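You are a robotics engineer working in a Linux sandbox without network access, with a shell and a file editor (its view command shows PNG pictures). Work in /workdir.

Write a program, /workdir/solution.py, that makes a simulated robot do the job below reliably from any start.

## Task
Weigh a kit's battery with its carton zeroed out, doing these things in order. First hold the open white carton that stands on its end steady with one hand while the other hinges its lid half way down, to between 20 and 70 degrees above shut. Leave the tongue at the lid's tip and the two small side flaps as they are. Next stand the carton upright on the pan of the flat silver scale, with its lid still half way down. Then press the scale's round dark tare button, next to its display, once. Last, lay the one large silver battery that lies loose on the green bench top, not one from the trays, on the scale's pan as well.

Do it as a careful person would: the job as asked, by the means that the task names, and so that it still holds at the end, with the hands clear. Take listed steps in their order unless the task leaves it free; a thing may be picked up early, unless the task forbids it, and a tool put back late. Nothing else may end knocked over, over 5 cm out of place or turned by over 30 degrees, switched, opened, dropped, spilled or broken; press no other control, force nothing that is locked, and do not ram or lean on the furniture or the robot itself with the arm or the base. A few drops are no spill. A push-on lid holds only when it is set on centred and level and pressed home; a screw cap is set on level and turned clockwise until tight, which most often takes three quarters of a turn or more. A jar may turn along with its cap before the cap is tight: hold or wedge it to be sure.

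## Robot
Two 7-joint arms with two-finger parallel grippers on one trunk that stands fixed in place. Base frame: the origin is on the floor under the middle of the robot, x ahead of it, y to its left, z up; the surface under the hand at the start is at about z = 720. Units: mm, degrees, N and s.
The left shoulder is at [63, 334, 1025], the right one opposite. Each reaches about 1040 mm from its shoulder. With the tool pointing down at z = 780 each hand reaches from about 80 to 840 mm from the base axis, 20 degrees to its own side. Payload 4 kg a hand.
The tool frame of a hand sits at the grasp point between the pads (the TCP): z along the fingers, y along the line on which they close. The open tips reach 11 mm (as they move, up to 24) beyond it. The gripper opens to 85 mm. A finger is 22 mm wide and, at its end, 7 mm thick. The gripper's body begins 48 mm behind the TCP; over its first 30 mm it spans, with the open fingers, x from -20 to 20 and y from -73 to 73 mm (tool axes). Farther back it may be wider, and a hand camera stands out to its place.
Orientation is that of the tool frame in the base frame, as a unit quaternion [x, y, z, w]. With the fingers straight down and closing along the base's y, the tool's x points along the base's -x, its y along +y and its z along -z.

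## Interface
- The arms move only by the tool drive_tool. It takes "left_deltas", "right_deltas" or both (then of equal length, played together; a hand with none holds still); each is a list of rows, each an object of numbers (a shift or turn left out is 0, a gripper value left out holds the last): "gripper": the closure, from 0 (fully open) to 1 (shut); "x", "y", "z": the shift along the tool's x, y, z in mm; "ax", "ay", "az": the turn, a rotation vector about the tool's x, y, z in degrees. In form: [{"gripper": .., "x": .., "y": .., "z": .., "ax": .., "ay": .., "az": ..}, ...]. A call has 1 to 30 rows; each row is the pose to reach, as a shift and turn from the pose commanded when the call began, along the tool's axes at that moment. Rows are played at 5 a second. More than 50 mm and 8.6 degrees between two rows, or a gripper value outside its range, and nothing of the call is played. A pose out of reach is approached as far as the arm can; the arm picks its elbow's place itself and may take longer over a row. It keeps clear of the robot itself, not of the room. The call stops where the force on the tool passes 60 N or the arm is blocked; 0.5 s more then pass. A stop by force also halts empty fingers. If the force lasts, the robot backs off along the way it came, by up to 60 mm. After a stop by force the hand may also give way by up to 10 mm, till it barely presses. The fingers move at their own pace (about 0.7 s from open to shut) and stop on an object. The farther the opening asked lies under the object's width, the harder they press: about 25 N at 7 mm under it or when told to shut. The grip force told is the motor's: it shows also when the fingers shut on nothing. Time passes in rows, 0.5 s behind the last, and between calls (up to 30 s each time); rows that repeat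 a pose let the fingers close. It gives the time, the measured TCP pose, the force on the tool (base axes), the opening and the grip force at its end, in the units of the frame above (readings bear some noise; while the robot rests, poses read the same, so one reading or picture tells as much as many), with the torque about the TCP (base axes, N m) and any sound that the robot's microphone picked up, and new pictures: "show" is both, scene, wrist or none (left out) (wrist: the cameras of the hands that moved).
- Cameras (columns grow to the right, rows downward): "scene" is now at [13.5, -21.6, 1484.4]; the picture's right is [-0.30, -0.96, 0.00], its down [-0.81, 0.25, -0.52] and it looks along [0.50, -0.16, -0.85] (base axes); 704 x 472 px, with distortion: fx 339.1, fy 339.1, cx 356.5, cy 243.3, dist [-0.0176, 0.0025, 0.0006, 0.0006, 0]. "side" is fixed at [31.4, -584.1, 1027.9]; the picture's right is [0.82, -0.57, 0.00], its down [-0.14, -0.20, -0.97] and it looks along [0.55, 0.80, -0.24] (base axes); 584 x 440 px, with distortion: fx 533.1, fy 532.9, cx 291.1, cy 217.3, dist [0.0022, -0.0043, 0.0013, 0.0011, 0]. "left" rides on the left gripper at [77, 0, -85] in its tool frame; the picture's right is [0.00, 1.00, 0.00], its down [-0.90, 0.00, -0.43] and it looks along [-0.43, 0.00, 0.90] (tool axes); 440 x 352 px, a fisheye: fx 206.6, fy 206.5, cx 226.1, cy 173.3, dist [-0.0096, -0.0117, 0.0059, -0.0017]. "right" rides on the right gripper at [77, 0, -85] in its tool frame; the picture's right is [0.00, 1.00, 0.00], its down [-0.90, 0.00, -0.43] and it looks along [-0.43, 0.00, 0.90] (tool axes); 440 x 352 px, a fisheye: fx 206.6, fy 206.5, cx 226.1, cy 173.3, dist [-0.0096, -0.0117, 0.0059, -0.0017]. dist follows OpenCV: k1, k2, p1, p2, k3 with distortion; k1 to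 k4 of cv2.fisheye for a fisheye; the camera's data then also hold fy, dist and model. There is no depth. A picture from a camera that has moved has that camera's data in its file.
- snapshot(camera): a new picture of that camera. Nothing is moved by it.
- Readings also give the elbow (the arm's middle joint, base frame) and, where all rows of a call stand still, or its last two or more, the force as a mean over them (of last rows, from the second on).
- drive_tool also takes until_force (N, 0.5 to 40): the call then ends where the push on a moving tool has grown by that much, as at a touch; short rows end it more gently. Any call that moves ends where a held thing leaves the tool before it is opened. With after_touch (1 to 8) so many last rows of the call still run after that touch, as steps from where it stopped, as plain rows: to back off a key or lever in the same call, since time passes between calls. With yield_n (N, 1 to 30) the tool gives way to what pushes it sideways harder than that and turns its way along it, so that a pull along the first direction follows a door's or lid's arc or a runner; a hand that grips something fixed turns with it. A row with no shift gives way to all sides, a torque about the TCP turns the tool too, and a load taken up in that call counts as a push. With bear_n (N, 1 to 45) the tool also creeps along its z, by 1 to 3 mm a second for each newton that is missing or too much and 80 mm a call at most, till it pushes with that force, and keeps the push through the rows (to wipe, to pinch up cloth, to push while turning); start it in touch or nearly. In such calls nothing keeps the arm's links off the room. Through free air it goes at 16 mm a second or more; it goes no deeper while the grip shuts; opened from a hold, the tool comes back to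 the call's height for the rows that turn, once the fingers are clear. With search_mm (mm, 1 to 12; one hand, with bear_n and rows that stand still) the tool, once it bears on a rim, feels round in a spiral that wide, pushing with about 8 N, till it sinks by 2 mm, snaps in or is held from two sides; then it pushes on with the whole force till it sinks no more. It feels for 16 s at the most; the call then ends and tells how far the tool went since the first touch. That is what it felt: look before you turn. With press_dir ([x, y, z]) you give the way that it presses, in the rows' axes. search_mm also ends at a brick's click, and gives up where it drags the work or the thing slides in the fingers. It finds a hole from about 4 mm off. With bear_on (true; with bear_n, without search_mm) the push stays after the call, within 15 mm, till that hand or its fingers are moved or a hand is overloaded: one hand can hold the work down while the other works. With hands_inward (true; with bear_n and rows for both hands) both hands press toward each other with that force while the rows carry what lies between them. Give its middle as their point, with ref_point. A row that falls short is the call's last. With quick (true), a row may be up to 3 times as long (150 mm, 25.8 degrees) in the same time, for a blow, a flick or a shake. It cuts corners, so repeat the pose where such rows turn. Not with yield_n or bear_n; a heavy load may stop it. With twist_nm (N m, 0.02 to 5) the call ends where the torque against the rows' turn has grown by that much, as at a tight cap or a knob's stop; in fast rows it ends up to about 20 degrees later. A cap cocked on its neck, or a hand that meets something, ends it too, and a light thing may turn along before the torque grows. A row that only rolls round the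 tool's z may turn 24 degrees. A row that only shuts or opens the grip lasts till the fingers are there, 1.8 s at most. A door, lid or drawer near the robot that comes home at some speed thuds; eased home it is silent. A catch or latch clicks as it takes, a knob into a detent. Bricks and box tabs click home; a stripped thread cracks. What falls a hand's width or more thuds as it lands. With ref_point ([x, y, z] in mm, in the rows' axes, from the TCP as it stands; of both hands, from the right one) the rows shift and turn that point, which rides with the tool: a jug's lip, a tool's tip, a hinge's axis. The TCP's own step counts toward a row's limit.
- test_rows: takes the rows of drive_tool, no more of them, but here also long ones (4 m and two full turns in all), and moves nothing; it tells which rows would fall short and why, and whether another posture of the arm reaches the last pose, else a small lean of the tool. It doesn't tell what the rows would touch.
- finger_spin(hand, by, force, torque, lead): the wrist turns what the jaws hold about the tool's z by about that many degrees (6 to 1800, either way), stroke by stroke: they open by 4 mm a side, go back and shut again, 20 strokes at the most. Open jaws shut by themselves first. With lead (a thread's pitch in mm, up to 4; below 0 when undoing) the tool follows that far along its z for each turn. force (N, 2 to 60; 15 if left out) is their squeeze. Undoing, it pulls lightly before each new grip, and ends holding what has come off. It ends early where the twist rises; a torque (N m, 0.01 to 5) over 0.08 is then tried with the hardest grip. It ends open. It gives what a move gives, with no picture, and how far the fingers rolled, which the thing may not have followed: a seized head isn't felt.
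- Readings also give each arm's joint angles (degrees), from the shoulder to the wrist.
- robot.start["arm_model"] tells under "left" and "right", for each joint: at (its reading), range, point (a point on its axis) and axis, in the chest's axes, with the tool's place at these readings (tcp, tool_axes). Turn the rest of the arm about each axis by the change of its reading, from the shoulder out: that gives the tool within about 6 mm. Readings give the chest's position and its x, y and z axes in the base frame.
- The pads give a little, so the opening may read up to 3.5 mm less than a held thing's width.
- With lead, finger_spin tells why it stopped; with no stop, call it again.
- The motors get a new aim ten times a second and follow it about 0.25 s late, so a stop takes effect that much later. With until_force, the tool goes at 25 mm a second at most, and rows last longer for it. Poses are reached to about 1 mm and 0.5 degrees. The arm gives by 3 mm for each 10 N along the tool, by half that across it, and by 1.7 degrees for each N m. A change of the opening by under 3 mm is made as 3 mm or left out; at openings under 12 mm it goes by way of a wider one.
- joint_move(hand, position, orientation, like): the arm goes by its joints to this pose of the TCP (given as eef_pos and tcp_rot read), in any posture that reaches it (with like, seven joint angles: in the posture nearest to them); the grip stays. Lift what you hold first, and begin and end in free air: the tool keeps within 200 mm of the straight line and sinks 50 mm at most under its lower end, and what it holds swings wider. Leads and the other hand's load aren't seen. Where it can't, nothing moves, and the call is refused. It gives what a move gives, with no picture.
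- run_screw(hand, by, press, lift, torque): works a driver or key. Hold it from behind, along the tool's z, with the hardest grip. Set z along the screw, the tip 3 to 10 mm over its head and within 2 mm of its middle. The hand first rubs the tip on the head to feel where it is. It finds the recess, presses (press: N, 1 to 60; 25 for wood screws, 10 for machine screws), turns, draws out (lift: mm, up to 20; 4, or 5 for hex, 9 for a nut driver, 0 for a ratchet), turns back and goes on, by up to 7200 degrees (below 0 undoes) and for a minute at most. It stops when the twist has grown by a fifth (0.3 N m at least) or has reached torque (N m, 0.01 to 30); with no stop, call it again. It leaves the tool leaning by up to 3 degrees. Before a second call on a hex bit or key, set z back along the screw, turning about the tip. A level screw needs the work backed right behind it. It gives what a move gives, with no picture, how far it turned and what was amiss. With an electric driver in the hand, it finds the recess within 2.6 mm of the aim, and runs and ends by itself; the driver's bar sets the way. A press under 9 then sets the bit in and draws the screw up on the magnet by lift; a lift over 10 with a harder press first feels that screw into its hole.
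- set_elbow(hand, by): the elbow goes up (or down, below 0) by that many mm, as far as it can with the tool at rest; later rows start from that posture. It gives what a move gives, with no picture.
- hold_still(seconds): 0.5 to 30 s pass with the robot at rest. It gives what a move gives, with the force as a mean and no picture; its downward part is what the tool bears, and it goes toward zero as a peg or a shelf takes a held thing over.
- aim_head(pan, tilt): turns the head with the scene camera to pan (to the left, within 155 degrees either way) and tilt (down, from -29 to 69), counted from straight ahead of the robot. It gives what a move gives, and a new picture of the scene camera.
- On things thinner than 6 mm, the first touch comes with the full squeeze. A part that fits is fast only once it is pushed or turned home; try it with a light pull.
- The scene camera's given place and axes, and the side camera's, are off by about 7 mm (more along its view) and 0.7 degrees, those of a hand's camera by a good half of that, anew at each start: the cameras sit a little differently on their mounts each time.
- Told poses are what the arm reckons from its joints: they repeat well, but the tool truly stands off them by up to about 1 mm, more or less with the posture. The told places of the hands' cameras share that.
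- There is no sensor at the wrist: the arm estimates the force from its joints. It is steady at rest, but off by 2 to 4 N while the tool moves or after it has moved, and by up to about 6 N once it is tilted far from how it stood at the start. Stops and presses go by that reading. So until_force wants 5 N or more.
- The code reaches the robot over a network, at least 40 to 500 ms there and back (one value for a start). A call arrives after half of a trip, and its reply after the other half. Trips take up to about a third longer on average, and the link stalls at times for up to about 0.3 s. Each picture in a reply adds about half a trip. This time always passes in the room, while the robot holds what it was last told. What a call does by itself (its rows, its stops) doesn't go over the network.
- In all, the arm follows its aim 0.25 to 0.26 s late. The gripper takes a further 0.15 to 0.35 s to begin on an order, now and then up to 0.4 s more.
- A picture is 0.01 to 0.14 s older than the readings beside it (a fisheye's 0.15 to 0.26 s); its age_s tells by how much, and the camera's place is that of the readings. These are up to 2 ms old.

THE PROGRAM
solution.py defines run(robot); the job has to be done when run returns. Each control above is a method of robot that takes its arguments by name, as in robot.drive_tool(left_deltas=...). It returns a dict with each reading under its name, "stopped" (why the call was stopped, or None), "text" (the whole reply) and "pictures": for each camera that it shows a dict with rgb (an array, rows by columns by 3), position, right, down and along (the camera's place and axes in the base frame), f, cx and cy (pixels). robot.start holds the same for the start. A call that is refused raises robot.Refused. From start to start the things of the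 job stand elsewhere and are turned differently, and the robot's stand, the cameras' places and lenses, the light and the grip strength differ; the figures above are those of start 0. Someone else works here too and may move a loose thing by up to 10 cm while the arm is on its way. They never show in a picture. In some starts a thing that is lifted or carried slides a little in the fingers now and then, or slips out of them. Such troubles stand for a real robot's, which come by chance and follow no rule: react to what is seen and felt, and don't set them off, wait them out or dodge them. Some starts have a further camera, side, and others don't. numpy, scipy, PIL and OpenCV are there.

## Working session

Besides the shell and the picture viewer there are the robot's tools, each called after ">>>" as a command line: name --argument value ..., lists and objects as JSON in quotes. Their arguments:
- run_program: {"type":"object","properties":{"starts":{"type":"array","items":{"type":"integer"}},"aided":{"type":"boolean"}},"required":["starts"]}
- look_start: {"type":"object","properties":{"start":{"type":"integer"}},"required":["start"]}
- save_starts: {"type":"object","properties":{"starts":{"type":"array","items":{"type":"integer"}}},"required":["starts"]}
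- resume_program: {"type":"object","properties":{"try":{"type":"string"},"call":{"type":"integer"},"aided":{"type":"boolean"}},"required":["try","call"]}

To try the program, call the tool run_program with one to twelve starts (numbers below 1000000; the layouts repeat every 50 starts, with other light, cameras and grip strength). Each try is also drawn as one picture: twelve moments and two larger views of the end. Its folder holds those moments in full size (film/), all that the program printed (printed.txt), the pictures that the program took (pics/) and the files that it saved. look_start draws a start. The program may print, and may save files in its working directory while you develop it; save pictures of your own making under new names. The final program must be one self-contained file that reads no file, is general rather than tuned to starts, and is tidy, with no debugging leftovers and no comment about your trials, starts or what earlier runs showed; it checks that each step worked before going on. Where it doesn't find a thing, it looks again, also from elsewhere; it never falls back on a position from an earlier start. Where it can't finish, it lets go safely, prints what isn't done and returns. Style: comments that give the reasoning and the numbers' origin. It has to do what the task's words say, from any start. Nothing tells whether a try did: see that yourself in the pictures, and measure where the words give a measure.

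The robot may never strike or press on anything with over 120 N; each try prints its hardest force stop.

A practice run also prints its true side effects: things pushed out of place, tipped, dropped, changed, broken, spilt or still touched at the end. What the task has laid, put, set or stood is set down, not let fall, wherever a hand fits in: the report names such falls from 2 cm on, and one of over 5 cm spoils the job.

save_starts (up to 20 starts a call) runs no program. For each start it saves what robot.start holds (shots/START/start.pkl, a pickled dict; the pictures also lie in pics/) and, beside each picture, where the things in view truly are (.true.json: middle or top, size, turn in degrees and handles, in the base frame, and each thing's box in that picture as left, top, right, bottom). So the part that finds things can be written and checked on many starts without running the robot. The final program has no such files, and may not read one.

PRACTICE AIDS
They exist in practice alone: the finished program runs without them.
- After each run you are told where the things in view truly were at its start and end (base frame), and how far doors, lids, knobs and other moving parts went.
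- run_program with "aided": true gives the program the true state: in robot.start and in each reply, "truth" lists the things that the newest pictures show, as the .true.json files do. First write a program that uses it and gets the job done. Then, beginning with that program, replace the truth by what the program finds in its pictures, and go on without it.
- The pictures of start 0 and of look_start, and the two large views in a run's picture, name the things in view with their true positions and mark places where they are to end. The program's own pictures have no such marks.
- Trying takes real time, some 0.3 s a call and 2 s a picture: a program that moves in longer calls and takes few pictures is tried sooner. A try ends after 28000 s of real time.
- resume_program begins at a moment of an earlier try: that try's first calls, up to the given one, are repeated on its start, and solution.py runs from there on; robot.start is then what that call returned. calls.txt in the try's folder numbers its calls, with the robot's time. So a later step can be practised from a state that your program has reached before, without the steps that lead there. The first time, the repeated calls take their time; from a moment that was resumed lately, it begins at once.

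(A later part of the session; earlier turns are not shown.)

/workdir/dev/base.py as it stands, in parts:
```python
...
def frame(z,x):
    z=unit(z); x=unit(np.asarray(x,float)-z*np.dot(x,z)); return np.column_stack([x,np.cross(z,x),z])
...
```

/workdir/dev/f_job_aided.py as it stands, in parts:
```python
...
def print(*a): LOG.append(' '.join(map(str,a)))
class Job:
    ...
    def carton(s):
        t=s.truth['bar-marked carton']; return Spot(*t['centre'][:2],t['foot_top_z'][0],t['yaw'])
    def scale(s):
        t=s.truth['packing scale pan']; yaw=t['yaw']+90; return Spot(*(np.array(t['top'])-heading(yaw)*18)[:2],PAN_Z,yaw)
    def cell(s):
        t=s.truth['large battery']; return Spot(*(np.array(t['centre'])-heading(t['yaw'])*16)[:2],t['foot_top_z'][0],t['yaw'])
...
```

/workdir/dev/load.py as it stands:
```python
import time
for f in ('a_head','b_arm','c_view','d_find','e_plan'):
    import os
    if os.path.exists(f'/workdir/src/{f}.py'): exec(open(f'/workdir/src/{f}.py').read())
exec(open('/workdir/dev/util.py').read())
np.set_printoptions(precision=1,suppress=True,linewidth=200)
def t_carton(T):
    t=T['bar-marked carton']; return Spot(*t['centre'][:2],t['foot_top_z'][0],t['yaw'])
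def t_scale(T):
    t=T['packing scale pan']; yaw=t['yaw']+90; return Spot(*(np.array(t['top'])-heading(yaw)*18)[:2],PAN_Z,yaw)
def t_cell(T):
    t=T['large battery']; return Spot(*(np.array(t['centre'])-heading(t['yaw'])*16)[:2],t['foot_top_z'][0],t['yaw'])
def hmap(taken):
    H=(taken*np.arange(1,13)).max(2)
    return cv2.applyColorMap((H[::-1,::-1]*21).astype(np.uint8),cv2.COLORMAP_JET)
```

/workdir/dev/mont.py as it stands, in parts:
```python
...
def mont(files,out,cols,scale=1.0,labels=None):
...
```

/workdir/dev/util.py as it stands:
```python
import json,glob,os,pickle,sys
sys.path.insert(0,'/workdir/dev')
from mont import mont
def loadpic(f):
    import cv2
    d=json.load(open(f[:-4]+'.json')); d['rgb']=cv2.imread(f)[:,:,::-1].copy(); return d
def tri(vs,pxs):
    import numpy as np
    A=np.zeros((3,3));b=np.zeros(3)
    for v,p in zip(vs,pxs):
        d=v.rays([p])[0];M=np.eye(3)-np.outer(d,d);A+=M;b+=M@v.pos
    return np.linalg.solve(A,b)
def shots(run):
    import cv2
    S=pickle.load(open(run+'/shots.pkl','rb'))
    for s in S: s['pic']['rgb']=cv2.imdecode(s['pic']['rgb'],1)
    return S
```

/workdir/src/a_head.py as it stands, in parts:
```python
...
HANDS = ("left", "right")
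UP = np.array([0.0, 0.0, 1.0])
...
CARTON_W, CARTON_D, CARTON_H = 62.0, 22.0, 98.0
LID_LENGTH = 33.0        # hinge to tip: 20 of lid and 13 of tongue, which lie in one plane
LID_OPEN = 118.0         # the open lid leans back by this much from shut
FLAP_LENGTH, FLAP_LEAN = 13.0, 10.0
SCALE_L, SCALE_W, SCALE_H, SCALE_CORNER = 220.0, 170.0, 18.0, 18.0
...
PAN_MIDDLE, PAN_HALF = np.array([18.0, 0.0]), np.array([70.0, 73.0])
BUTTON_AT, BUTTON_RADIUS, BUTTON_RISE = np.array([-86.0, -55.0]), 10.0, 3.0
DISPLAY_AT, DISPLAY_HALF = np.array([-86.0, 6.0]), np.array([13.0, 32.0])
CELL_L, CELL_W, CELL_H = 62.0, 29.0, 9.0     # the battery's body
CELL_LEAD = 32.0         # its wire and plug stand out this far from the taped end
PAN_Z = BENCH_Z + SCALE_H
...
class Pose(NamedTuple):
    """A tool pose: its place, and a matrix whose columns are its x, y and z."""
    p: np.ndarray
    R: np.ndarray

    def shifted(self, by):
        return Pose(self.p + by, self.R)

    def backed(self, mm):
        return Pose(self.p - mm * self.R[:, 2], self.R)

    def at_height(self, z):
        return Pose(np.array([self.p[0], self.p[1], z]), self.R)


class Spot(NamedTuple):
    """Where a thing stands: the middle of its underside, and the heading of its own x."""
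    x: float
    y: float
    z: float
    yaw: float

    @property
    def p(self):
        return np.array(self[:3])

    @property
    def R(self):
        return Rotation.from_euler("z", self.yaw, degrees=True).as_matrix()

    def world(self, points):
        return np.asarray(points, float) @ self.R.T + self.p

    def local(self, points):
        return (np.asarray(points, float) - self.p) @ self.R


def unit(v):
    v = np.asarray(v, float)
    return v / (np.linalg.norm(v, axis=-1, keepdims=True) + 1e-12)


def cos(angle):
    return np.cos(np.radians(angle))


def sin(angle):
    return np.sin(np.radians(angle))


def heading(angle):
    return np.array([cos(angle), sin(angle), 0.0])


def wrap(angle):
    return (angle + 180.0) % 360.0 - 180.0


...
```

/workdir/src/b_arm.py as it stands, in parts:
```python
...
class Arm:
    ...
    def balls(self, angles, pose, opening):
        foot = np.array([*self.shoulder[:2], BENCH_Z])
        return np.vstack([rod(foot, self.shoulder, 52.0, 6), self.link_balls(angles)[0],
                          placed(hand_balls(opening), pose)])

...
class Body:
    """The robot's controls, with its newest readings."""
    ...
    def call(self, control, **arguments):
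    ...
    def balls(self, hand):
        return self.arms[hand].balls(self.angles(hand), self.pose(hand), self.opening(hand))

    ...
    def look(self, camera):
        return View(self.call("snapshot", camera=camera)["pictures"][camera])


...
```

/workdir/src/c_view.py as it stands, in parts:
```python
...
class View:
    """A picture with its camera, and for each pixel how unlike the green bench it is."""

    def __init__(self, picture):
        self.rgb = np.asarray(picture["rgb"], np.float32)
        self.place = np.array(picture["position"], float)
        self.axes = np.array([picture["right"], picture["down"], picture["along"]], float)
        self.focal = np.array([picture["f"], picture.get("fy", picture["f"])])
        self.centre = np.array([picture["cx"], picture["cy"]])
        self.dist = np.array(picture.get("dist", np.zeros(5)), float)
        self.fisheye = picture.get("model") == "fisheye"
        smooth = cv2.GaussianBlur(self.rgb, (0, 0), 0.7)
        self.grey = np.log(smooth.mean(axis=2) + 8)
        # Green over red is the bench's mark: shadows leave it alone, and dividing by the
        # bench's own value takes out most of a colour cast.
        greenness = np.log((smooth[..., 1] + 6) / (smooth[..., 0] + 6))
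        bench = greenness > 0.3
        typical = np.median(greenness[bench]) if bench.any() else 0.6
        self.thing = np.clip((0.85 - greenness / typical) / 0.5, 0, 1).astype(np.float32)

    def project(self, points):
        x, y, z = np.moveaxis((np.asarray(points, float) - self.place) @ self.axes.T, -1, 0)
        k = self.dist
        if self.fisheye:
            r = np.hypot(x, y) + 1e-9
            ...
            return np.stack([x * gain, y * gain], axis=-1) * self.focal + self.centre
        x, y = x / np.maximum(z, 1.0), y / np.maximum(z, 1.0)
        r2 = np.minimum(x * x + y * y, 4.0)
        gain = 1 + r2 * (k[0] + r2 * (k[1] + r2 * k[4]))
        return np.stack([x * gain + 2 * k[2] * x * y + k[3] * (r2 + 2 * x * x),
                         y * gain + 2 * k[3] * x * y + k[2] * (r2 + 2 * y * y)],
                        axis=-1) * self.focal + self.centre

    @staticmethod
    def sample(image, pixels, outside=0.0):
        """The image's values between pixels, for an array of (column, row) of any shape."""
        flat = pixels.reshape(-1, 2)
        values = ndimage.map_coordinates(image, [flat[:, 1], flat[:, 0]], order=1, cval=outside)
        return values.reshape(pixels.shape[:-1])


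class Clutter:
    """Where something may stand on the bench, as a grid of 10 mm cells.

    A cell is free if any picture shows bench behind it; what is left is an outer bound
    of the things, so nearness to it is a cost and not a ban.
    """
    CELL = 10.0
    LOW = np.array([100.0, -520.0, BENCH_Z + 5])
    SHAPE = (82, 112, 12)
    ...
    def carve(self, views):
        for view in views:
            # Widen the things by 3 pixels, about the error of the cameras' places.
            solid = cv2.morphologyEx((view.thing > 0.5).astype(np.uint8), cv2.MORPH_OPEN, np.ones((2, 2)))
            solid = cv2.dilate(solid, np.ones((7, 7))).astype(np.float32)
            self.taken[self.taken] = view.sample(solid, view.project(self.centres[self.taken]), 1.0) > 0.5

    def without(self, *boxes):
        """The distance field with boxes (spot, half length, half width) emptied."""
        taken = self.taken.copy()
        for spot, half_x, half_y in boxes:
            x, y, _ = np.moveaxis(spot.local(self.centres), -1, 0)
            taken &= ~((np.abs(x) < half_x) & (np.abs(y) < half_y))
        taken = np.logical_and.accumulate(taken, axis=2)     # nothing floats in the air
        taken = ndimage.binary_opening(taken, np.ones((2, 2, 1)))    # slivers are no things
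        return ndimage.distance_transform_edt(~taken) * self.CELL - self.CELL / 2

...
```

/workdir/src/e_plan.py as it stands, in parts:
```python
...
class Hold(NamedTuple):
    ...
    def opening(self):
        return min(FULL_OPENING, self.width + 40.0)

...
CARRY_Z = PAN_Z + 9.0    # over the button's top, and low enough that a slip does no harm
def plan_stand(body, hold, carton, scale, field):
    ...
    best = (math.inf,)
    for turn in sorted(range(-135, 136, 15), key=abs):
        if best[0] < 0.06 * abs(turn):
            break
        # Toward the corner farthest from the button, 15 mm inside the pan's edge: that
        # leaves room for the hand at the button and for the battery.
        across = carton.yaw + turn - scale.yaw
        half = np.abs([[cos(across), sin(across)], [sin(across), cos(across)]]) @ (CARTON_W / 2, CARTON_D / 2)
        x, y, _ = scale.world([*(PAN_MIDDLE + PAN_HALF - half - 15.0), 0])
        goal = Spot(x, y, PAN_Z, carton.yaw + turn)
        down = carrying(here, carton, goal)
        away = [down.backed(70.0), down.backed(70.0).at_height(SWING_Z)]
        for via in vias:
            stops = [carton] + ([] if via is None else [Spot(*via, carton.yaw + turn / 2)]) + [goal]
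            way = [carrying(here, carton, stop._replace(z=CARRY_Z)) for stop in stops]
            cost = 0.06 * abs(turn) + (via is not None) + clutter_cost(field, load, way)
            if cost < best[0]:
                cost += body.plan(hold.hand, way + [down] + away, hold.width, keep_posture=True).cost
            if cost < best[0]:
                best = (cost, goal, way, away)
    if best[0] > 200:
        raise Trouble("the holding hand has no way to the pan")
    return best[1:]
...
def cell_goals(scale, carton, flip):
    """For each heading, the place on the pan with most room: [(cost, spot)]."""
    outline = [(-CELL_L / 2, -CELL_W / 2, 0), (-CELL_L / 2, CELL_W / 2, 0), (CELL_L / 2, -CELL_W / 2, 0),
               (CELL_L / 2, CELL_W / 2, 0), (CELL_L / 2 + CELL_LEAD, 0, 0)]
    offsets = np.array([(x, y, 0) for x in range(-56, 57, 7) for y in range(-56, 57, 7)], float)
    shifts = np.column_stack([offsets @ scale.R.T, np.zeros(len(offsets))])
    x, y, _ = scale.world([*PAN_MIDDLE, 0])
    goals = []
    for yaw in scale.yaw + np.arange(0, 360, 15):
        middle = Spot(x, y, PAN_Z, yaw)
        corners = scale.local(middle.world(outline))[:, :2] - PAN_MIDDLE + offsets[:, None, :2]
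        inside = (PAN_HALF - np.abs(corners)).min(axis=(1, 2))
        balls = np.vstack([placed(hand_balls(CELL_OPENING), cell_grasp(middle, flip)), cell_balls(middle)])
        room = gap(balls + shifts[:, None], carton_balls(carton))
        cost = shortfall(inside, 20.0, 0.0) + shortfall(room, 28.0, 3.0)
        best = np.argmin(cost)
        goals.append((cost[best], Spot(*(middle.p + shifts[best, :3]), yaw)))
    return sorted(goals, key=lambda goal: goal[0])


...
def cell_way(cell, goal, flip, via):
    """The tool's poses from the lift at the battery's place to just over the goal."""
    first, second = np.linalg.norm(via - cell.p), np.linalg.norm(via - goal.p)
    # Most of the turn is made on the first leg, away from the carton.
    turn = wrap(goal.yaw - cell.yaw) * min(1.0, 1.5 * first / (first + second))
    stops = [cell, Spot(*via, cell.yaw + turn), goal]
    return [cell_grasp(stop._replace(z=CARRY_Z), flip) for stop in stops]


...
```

View /workdir/dev/m.png

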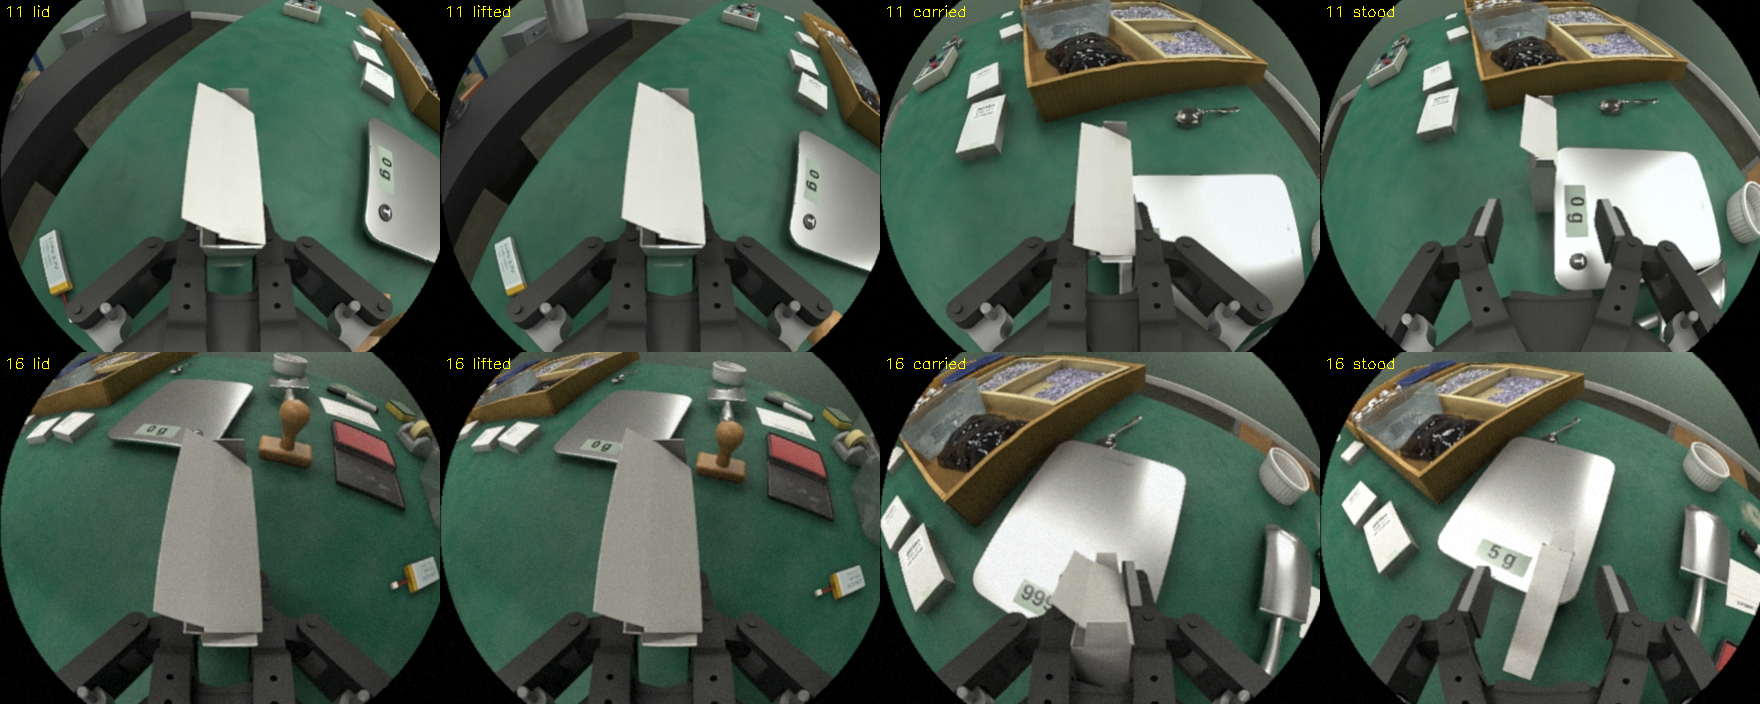

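```bash
cd /workdir && cat > dev/t.py <<'E'
exec(open('dev/load.py').read())
def ortho(v,spot,hx,hy,z,res=6):
    xs=np.arange(-hx,hx,1/res); ys=np.arange(hy,-hy,-1/res)
    P=np.stack(np.broadcast_arrays(xs[None],ys[:,None],z),-1)
    px=v.project(spot.world(P)).astype(np.float32)
    im=cv2.remap(v.rgb,px,None,cv2.INTER_CUBIC).clip(0,255).astype(np.uint8)[:,:,::-1].copy()
    st=10 if hx<100 else 20
    for x in range(-int(hx)//st*st,int(hx),st):
        for y in range(-int(hy)//st*st,int(hy),st):
            cv2.circle(im,(int((x+hx)*res),int((hy-y)*res)),2 if x==0 or y==0 else 1,(255,0,255),-1)
    return im
ims=[];lab=[]
for n in (5,9,14):
    for s in shots(f'runs/008_start{n}'):
        if s['tag'] in('cell_low','cell_laid'): ims.append(ortho(View(s['pic']),t_cell(s['truth']),75,40,8,4)); lab.append(f"{n} {s['tag']}")
        if s['tag'] in('button',): ims.append(ortho(View(s['pic']),t_scale(s['truth']),150,100,0,2)); lab.append(f"{n} {s['tag']}")
mont(ims,'dev/m.png',3,1,lab)
E
python dev/t.py
```

```text
(no output)
```

View /workdir/dev/m.png

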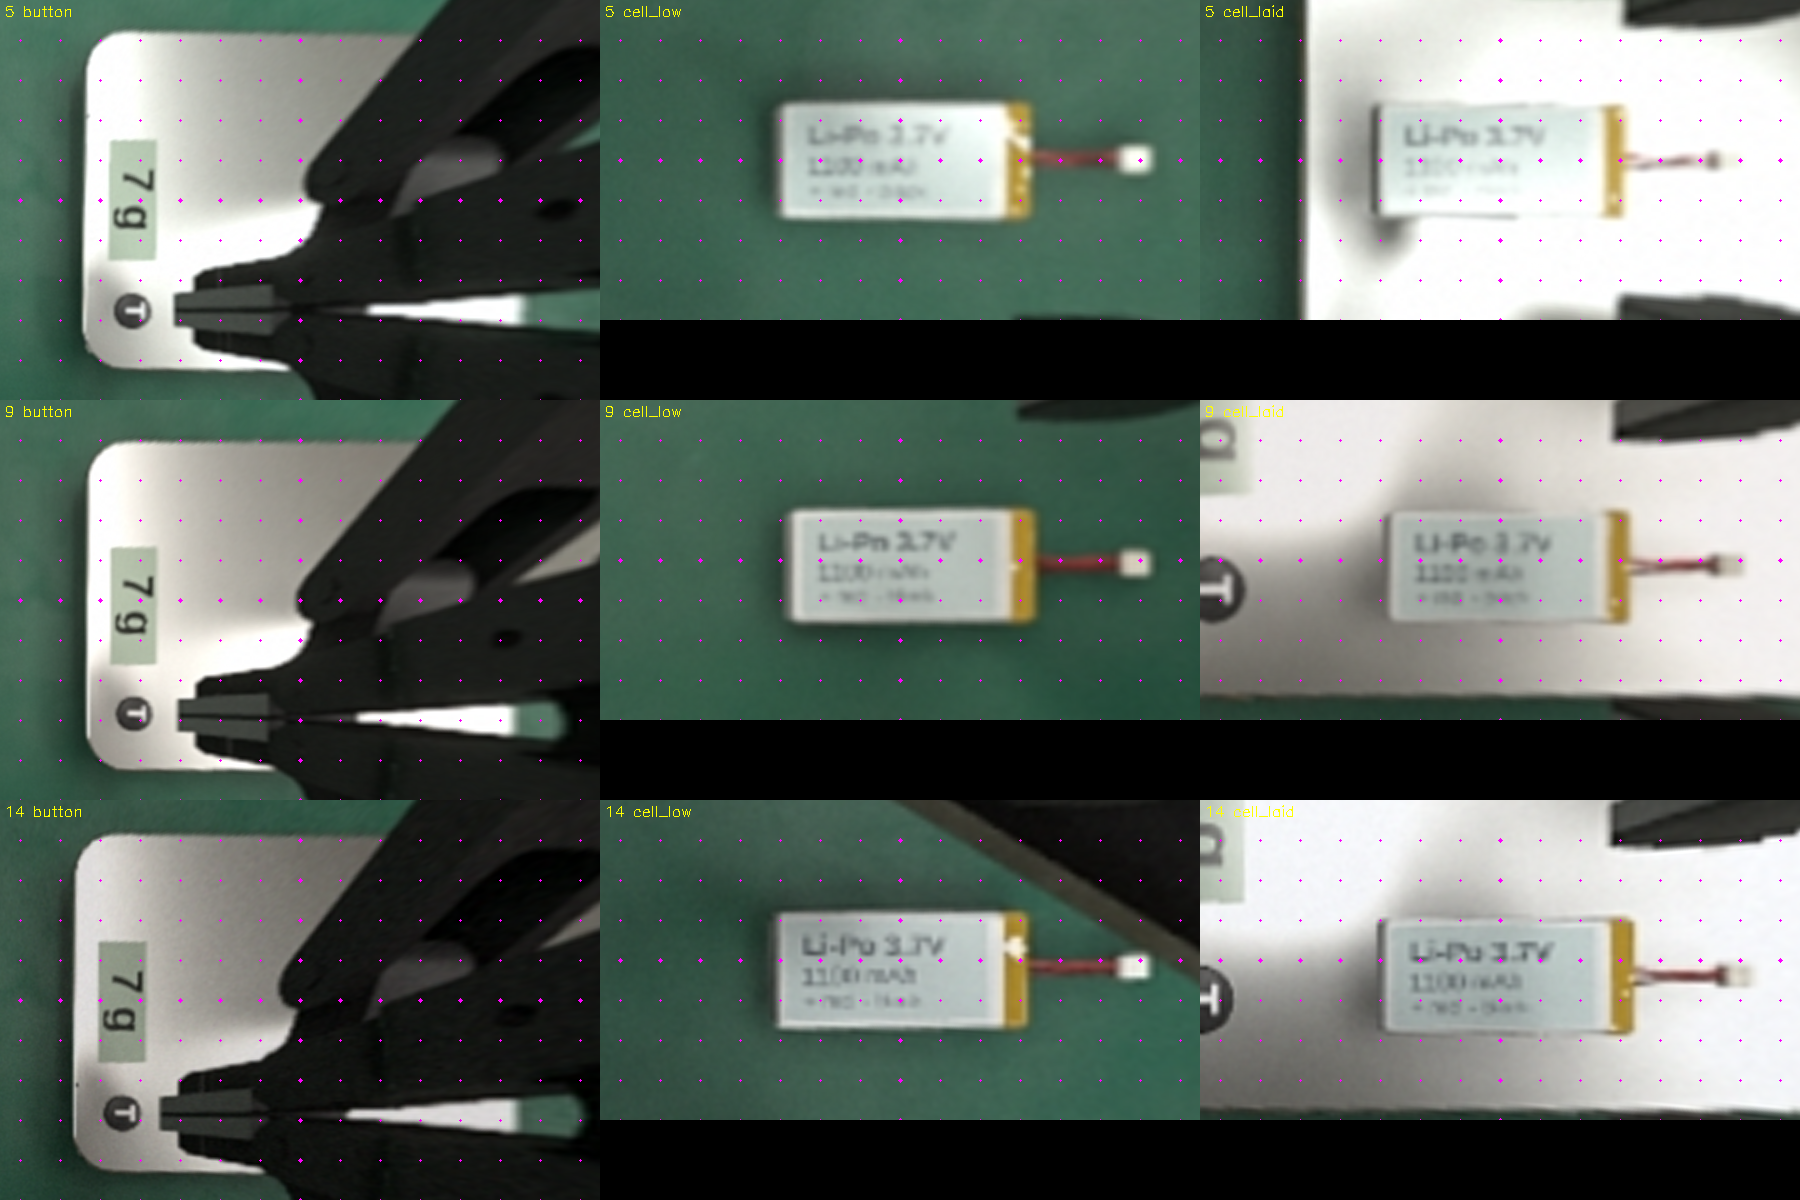

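```bash
cd /workdir && python - <<'E'
s=open('src/a_head.py').read()
s=s.replace("np.array([-86.0, -55.0]), 10.0, 3.0","np.array([-86.0, -55.0]), 9.0, 3.0")
s=s.replace("np.array([-86.0, 6.0]), np.array([13.0, 32.0])","np.array([-86.0, 0.0]), np.array([12.0, 30.0])")
s=s.replace("CELL_LEAD = 32.0         # its wire and plug stand out this far from the taped end","CELL_TAPE = 6.0          # yellow tape covers this much of one end\nCELL_LEAD = 32.0         # wire and plug stand out this far from the taped end")
s=s.replace('''    def at_height(self, z):
        return Pose(np.array([self.p[0], self.p[1], z]), self.R)
''','''    def at_height(self, z):
        return Pose(np.array([self.p[0], self.p[1], z]), self.R)

    def world(self, points):
        return np.asarray(points, float) @ self.R.T + self.p

    def local(self, points):
        return (np.asarray(points, float) - self.p) @ self.R
''')
s=s.replace('''    """A tool pose: its place, and a matrix whose columns are its x, y and z."""''','''    """The pose of a tool or a thing: its place, and a matrix whose columns are its x, y and z."""''')
old=s[s.index('class Spot(NamedTuple):'):s.index('def unit(v):')]
s=s.replace('''    def local(self, points):
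        return (np.asarray(points, float) - self.p) @ self.R


'''+old,'''    def local(self, points):
        return (np.asarray(points, float) - self.p) @ self.R

    def turned(self, angle):
        return Pose(self.p, Rotation.from_euler("z", angle, degrees=True).as_matrix() @ self.R)

    @property
    def yaw(self):
        return math.degrees(math.atan2(self.R[1, 0] - self.R[0, 1], self.R[0, 0] + self.R[1, 1]))

    @property
    def tilt(self):
        return math.degrees(math.acos(min(1.0, self.R[2, 2])))


def spot(p, yaw):
    """The pose of an upright thing: the middle of its underside, and the heading of its x."""
    return Pose(np.array(p, float), np.eye(3)).turned(yaw)


''')
open('src/a_head.py','w').write(s)

s=open('src/e_plan.py').read()
s=s.replace('''        x, y, _ = scale.world([*(PAN_MIDDLE + PAN_HALF - half - 15.0), 0])
        goal = Spot(x, y, PAN_Z, carton.yaw + turn)''','''        goal = spot(scale.world([*(PAN_MIDDLE + PAN_HALF - half - 15.0), SCALE_H]), carton.yaw + turn)''')
s=s.replace("[Spot(*via, carton.yaw + turn / 2)]","[spot(via, carton.yaw + turn / 2)]").replace("stop._replace(z=CARRY_Z)","stop.at_height(CARRY_Z)")
s=s.replace('''    x, y, _ = scale.world([*PAN_MIDDLE, 0])
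''','').replace("middle = Spot(x, y, PAN_Z, yaw)","middle = spot(scale.world([*PAN_MIDDLE, SCALE_H]), yaw)").replace("Spot(*(middle.p + shifts[best, :3]), yaw)","middle.shifted(shifts[best, :3])").replace("Spot(*via, cell.yaw + turn)","spot(via, cell.yaw + turn)")
open('src/e_plan.py','w').write(s)
s=open('dev/load.py').read()
s=s[:s.index('def t_carton')]+'''def t_carton(T):
    t=T['bar-marked carton']; return spot([*t['centre'][:2],t['foot_top_z'][0]],t['yaw'])
def t_scale(T):
    t=T['packing scale pan']; yaw=t['yaw']+90; return spot(np.array(t['top'])-heading(yaw)*18-UP*18,yaw)
def t_cell(T):
    t=T['large battery']; return spot([*(np.array(t['centre'])-heading(t['yaw'])*16)[:2],t['foot_top_z'][0]],t['yaw'])
def t_lid(T): return T['bar-marked carton lid']['now']
def err(a,b): return np.r_[a.p-b.p,wrap(a.yaw-b.yaw)]
_b={}
def body_of(n):
    if n not in _b:
        class R: start=pickle.load(open(f'/workdir/shots/{n%50}/start.pkl','rb'))
        _b[n]=Body(R)
    return _b[n]
def view_of(s,n):
    b=body_of(n); st=s['state']
    if 'left_eef_pos' not in st: return View(s['pic'],np.zeros((0,4)))
    b.state=st
    return View(s['pic'],np.vstack([b.balls(h) for h in HANDS]))
def draw(v,shape,pose,k=2,crop=None,col=None,im=None):
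    if im is None: im=cv2.resize(v.rgb.astype(np.uint8)[:,:,::-1],None,fx=k,fy=k,interpolation=cv2.INTER_CUBIC)
    pr=shape.probes(v,pose,0.4)
    px=(v.project(pose.world((pr.inner+pr.outer)/2))+.5)*k-.5
    for p,o in zip(px,pr.outline): cv2.circle(im,(int(round(p[0])),int(round(p[1]))),1,col or ((0,0,255) if o else (255,128,0)),-1)
    if crop:
        c=(px.min(0)+px.max(0))/2 if len(px) else np.array(im.shape[1::-1])/2
        im=cv2.getRectSubPix(im,(crop,crop),(float(round(c[0])),float(round(c[1]))))
    return im
'''+s[s.index('def hmap'):]
open('dev/load.py','w').write(s)

s=open('src/c_view.py').read()
s=s.replace('''    def __init__(self, picture):
''','''    def __init__(self, picture, robot_balls):
''')
s=s.replace('''        self.thing = np.clip((0.85 - greenness / typical) / 0.5, 0, 1).astype(np.float32)
''','''        self.thing = np.clip((0.85 - greenness / typical) / 0.5, 0, 1).astype(np.float32)
        self.yellow = np.log((smooth[..., 0] + 8) / (smooth[..., 2] + 8))
        # A hand camera sits inside the balls that cover it; those hide nothing from it.
        near = np.linalg.norm(robot_balls[:, :3] - self.place, axis=1) < robot_balls[:, 3] + 15
        self.robot_balls = robot_balls[~near]
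''')
old=s[s.index('    @staticmethod\n    def sample'):s.index('class Clutter')]
s=s.replace(old,'''    def sample(self, image, points, outside=0.0):
        """The image's values where points in space show; the points may have any shape."""
        pixels = self.project(points).astype(np.float32)
        flat = np.pad(pixels.reshape(-1, 2), ((0, -pixels[..., 0].size % 512 + 512), (0, 0)))
        values = cv2.remap(image, flat.reshape(-1, 512, 2), None, cv2.INTER_LINEAR, borderValue=outside)
        return values.ravel()[:pixels[..., 0].size].reshape(pixels.shape[:-1])

    def sees(self, points):
        """Whether each point is inside the picture and not behind the robot."""
        pixels = self.project(points)
        inside = np.all((pixels > 2) & (pixels < np.array(self.grey.shape[::-1]) - 3), axis=-1)
        # The fisheye's round picture ends about 62 degrees off its axis.
        rays = unit(points - self.place)
        inside &= rays @ self.axes[2] > cos(60.0)
        reach = np.linalg.norm(points - self.place, axis=-1, keepdims=True)
        centres = self.robot_balls[:, :3] - self.place
        along = rays @ centres.T
        miss = np.sum(centres ** 2, axis=1) - along ** 2
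        return inside & ~np.any((along > 0) & (along < reach) & (miss < self.robot_balls[:, 3] ** 2), axis=-1)


''')
s=s.replace("view.sample(solid, view.project(self.centres[self.taken]), 1.0)","view.sample(solid, self.centres[self.taken], 1.0)")
s=s.replace("for spot, half_x, half_y in boxes:\n            x, y, _ = np.moveaxis(spot.local","for pose, half_x, half_y in boxes:\n            x, y, _ = np.moveaxis(pose.local").replace("boxes (spot, half","boxes (pose, half")
open('src/c_view.py','w').write(s)
s=open('src/b_arm.py').read()
s=s.replace('''        return View(self.call("snapshot", camera=camera)["pictures"][camera])''','''        picture = self.call("snapshot", camera=camera)["pictures"][camera]
        return View(picture, np.vstack([self.balls(hand) for hand in HANDS]))''')
open('src/b_arm.py','w').write(s)
E
cat > src/d_find.py <<'E'
# --------------------------------------------------------------------------- outlines

class Probes(NamedTuple):
    """Pairs of points on either side of a shape's visible edges, in the shape's frame."""
    inner: np.ndarray
    outer: np.ndarray
    outline: np.ndarray      # whether the outer point is off the shape
    weight: np.ndarray       # the length of edge that the pair stands for, in pixels


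class Shape:
    """A thing as flat convex faces (label, corners); an edge shows where the label changes."""

    def __init__(self, faces, spacing):
        self.faces = [(label, np.array(corners, float)) for label, corners in faces]
        pieces = []
        for _, corners in self.faces:
            for a, b in zip(corners, np.roll(corners, -1, axis=0)):
                count = math.ceil(np.linalg.norm(b - a) / spacing)
                pieces += [(a + (b - a) * (i + 0.5) / count, (b - a) / count) for i in range(count)]
        pieces = np.array(pieces)
        single = np.unique(pieces[:, 0].round(1), axis=0, return_index=True)[1]
        self.middles, self.runs = pieces[single, 0], pieces[single, 1]

    def labels(self, eye, points):
        """The label of the nearest face on the ray from the eye to each point, or -1."""
        rays = points - eye
        nearest, found = np.full(len(points), np.inf), np.full(len(points), -1)
        for label, corners in self.faces:
            sides = np.roll(corners, -1, axis=0) - corners
            normal = np.cross(sides[0], sides[1])
            depth = (corners[0] - eye) @ normal / (rays @ normal + 1e-9)
            inward = np.cross(normal, sides)
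            hit = np.all((eye + rays * depth[:, None]) @ inward.T > np.sum(corners * inward, axis=1), axis=1)
            hit &= (depth > 0) & (depth < nearest)
            nearest[hit], found[hit] = depth[hit], label
        return found

    def probes(self, view, pose, offset):
        eye = pose.local(view.place)
        rays = self.middles - eye
        pixel = np.linalg.norm(rays, axis=1) / view.focal[0]
        across = np.cross(unit(rays), self.runs)
        # An edge is blurred over 2 to 3 pixels, so nearer probes would tell nothing more.
        step = unit(across) * np.maximum(offset, 1.3 * pixel)[:, None]
        first, second = self.labels(eye, self.middles + step), self.labels(eye, self.middles - step)
        step[first < second] *= -1
        keep = (first != second) & view.sees(pose.world(self.middles))
        return Probes(*(part[keep] for part in (self.middles + step, self.middles - step,
                                                np.minimum(first, second) < 0,
                                                np.linalg.norm(across, axis=1) / pixel)))


def rectangle(middle, half, z):
    return [(middle[0] + i * half[0], middle[1] + j * half[1], z) for i, j in ((-1, -1), (1, -1), (1, 1), (-1, 1))]


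def block(outline, height, top, walls):
    """The faces of an outline raised by a height, with these labels for its top and walls."""
    low = np.array(outline, float)
    high = low + UP * height
    return [(top, high)] + [(walls[i % len(walls)], [low[i - 1], low[i], high[i], high[i - 1]])
                            for i in range(len(low))]


def carton_shape(lid):
    x, y = CARTON_W / 2, CARTON_D / 2
    hinge = np.array([(-x, y, CARTON_H), (x, y, CARTON_H)])
    faces = block(rectangle((0, 0), (x, y), 0), CARTON_H, 0, (1, 2))
    faces.append((3, [*hinge, *(hinge[::-1] + LID_LENGTH * np.array([0, -cos(lid), sin(lid)]))]))
    for side in (-1, 1):
        root = np.array([(side * x, -y + 3, CARTON_H), (side * x, y - 1, CARTON_H)])
        faces.append((4, [*root, *(root[::-1] + FLAP_LENGTH * np.array([side * sin(FLAP_LEAN), 0, cos(FLAP_LEAN)]))]))
    return Shape(faces, 3.0)


def scale_shape():
    inner = rectangle((0, 0), (SCALE_L / 2 - SCALE_CORNER, SCALE_W / 2 - SCALE_CORNER), 0)
    outline = [corner + SCALE_CORNER * heading(180 + 90 * i + angle)
               for i, corner in enumerate(inner) for angle in (0, 30, 60, 90)]
    button = [(*BUTTON_AT, SCALE_H + 2) + BUTTON_RADIUS * heading(angle) for angle in range(0, 360, 30)]
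    return Shape(block(outline, SCALE_H, 0, (0,))
                 + [(1, button), (2, rectangle(DISPLAY_AT, DISPLAY_HALF, SCALE_H + 0.2))], 6.0)


def cell_shape():
    tape = rectangle((CELL_L / 2 - CELL_TAPE / 2, 0), (CELL_TAPE / 2, CELL_W / 2), CELL_H + 0.1)
    plug = rectangle((CELL_L / 2 + CELL_LEAD - 4, 0), (4, 3.5), CELL_H / 2)
    return Shape(block(rectangle((0, 0), (CELL_L / 2, CELL_W / 2), 0), CELL_H, 0, (0,)) + [(1, tape), (2, plug)], 3.0)


OPEN_CARTON, SCALE, CELL = carton_shape(LID_OPEN), scale_shape(), cell_shape()


def agreement(views, probes, places, turns, shading=1.0):
    """How well each of a stack of poses puts the probes astride the pictures' edges, -1 to 1.

    An edge counts where bench lies outside it or, by the share given as shading, where the
    brightness steps; bench inside the shape speaks against the pose.
    """
    total, weights = 0.0, 1e-6
    for view, probe in zip(views, probes):
        points = np.stack([probe.inner, probe.outer]) @ np.swapaxes(turns, 1, 2)[:, None] + places[:, None, None]
        (thing, beyond), (grey, other_grey) = (np.swapaxes(view.sample(image, points, 1.0), 0, 1)
                                               for image in (view.thing, view.grey))
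        # A step of 15 percent, five times the grain, counts half.
        step = np.abs(grey - other_grey)
        edge = np.maximum(probe.outline * (thing - beyond), shading * step / (step + 0.15))
        # Edges within the shape depend on the light, so they have less say.
        weight = probe.weight * np.where(probe.outline, 1.0, 0.4 * shading)
        total, weights = total + (thing * edge - 0.5 * (1 - thing)) @ weight, weights + weight.sum()
    return total / weights + np.zeros(len(places))


class Fit(NamedTuple):
    pose: Pose
    score: float


LEVEL = np.eye(3)[:2]


def fit(shape, pose, views, spread, shading=1.0, shifts=LEVEL, axis=UP, pivot=None):
    """The best pose within about spread mm, by rounds of random tries that close in.

    The thing may shift along the rows of shifts and turn about the axis through the pivot.
    """
    dice = np.random.default_rng(0)
    radius = np.linalg.norm(shape.middles - shape.middles.mean(axis=0), axis=1).mean()
    while True:
        probes = [shape.probes(view, pose, min(6.0, 0.7 * spread)) for view in views]
        tries = dice.normal(0, spread, (120 + int(20 * spread), len(shifts) + 1))
        tries[0] = 0
        turns = Rotation.from_rotvec(np.outer(tries[:, -1] / radius, axis)).as_matrix()
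        about = pose.p if pivot is None else pivot
        places = about + turns @ (pose.p - about) + tries[:, :-1] @ shifts
        scores = agreement(views, probes, places, turns @ pose.R, shading)
        best = np.argmax(scores)
        pose = Pose(places[best], turns[best] @ pose.R)
        if spread < 0.4:
            return Fit(pose, float(scores[best]))
        spread *= 0.6


E
cat > dev/t.py <<'E'
exec(open('dev/load.py').read())
ims=[];lab=[]
for n,tags in ((5,('above','ready','around','lid','carried','stood')),(2,('above','ready','around','lid','carried','stood')),(9,('above','ready','around','lid','carried','stood'))):
    for s in shots(f'runs/008_start{n}'):
        if s['tag'] in tags:
            v=view_of(s,n); T=s['truth']; sh=carton_shape(t_lid(T)); t=time.time()
            f=fit(sh,t_carton(T),[v],4,shifts=np.eye(3) if s['tag'] in('lid','carried','around') else LEVEL)
            print(n,s['tag'],err(f.pose,t_carton(T)),round(f.score,2),round(time.time()-t,2))
            ims.append(draw(v,sh,f.pose,1.5 if s['tag'] in('lid','carried','around') else 2.5,330)); lab.append(f"{n} {s['tag']}")
mont(ims,'dev/m.png',6,1,lab)
E
python dev/t.py
```

```text
5 above [ 0.1 -0.7  0.  -0.1] 0.66 0.15
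5 ready [ 1.   1.8  0.  -0.9] 0.7 0.12
5 around [ 0.6  0.4 -2.1 -2.6] 0.53 0.12
5 lid [ 1.5  0.1 -0.5 -1. ] 0.46 0.11
5 carried [-0.4 -0.3 -1.7 -1.5] 0.46 0.11
5 stood [-0.6 -0.   0.   0.1] 0.73 0.09
2 above [2.6 1.  0.  0.2] 0.58 0.11
2 ready [3.7 0.8 0.  1.9] 0.57 0.12
2 around [ 4.4  0.1  0.7 -0.4] 0.38 0.13
2 lid [ 3.7 -0.8  3.6  0. ] 0.48 0.1
2 carried [ 1.8 -1.1  1.6  0.7] 0.53 0.09
2 stood [ 3.3 -0.2  0.  -0.2] 0.63 0.1
9 above [ 1.   6.5  0.  -1.7] 0.69 0.15
9 ready [-2.4  9.   0.  -1.3] 0.5 0.1
9 around [ 1.5  3.7  4.5 -4.1] 0.36 0.1
9 lid [ 3.1  3.5  8.  -0.4] 0.64 0.08
9 carried [4.6 1.1 9.  0.3] 0.67 0.07
9 stood [5.1 9.  0.  3.6] 0.61 0.23
```

View /workdir/dev/m.png

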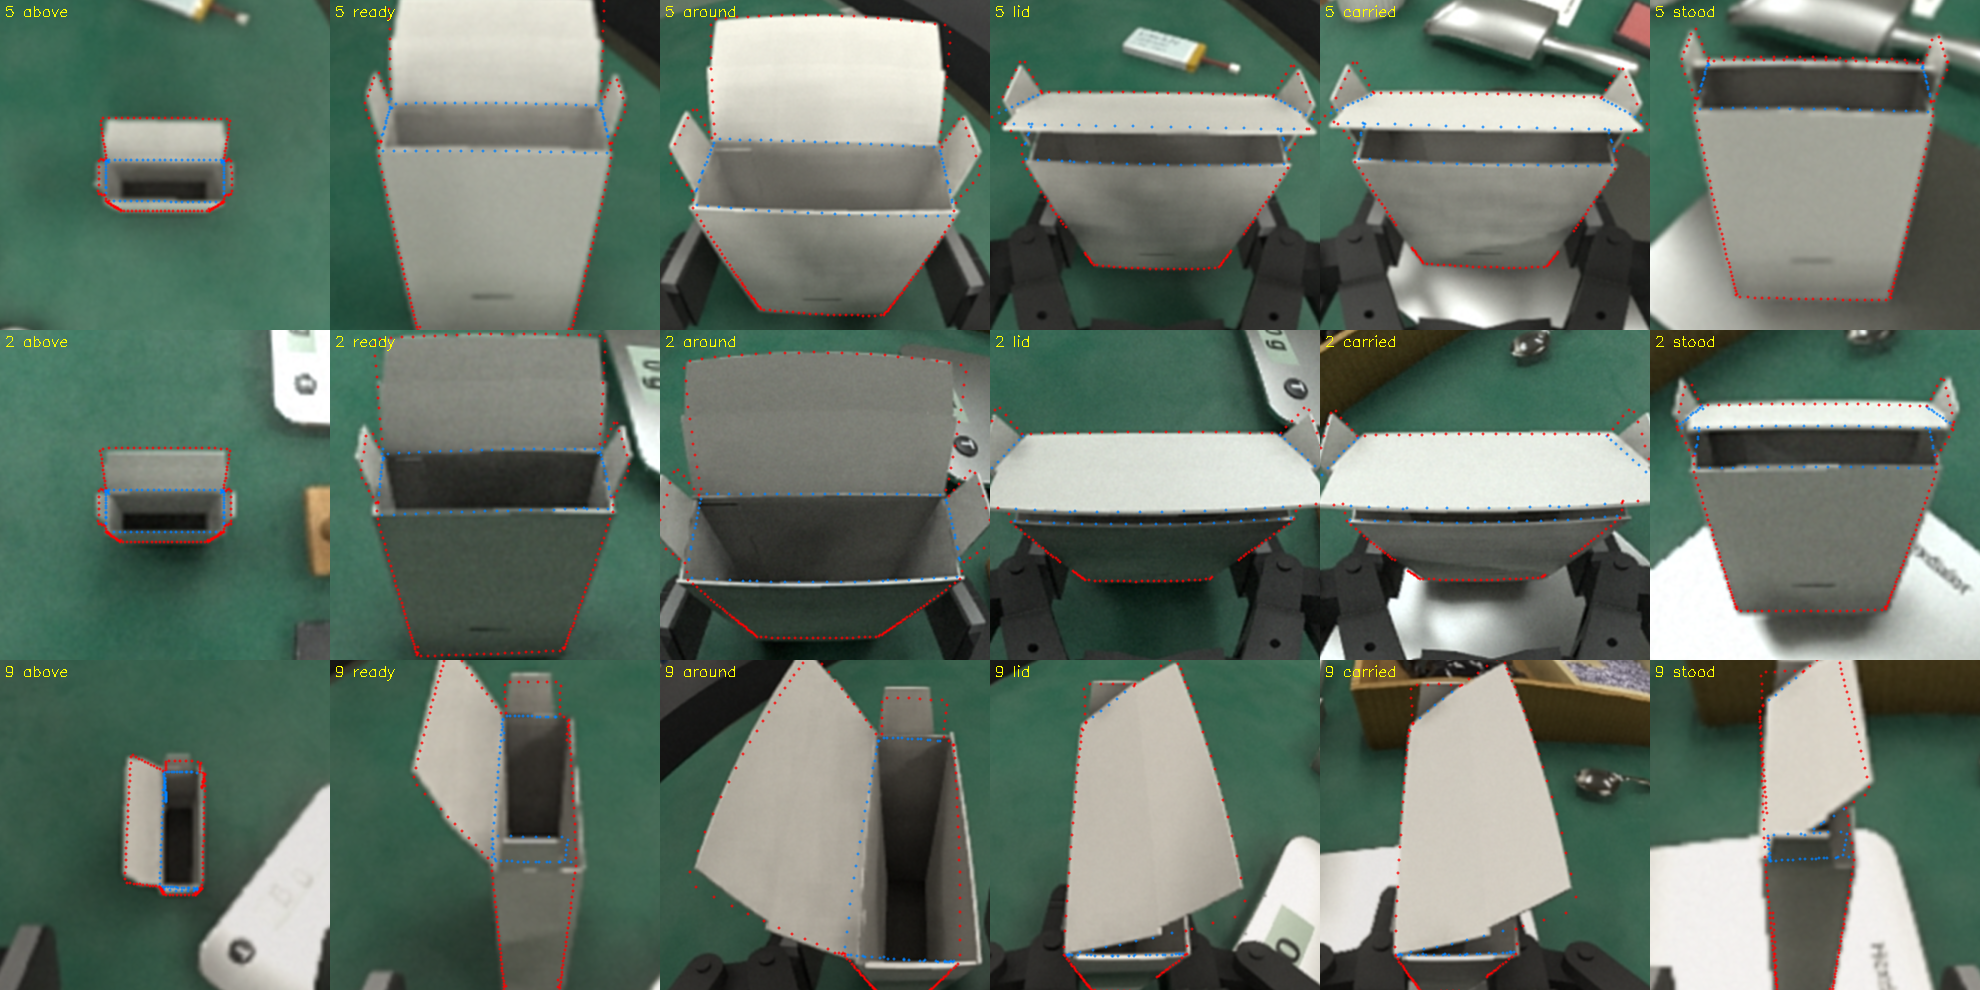

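```bash
cd /workdir && cat > dev/t.py <<'E'
exec(open('dev/load.py').read())
def pads(opening,tip=11.,L=37.5,T=7.,W=11.):
    f=[]
    for s in (-1,1):
        f+=[(l,np.array(c)+UP*(tip-L)) for l,c in block(rectangle((0,s*(opening+T)/2),(W,T/2),0),L,0,(1,2))]
    return Shape(f,2.0)
ims=[];lab=[]
for n in (5,9,2,14):
    for s in shots(f'runs/008_start{n}'):
        if s['tag'] in ('survey',) and s['cam']!='scene':
            v=View(s['pic'],np.zeros((0,4))); b=body_of(n); b.state=s['state']; h=s['cam']
            im=draw(v,pads(b.opening(h)),b.pose(h),3)
            ims.append(im[500:1000,180:1180]); lab.append(f"{n} {h} {b.opening(h)}")
mont(ims,'dev/m.png',2,1,lab)
E
python dev/t.py
```

```text
(no output)
```

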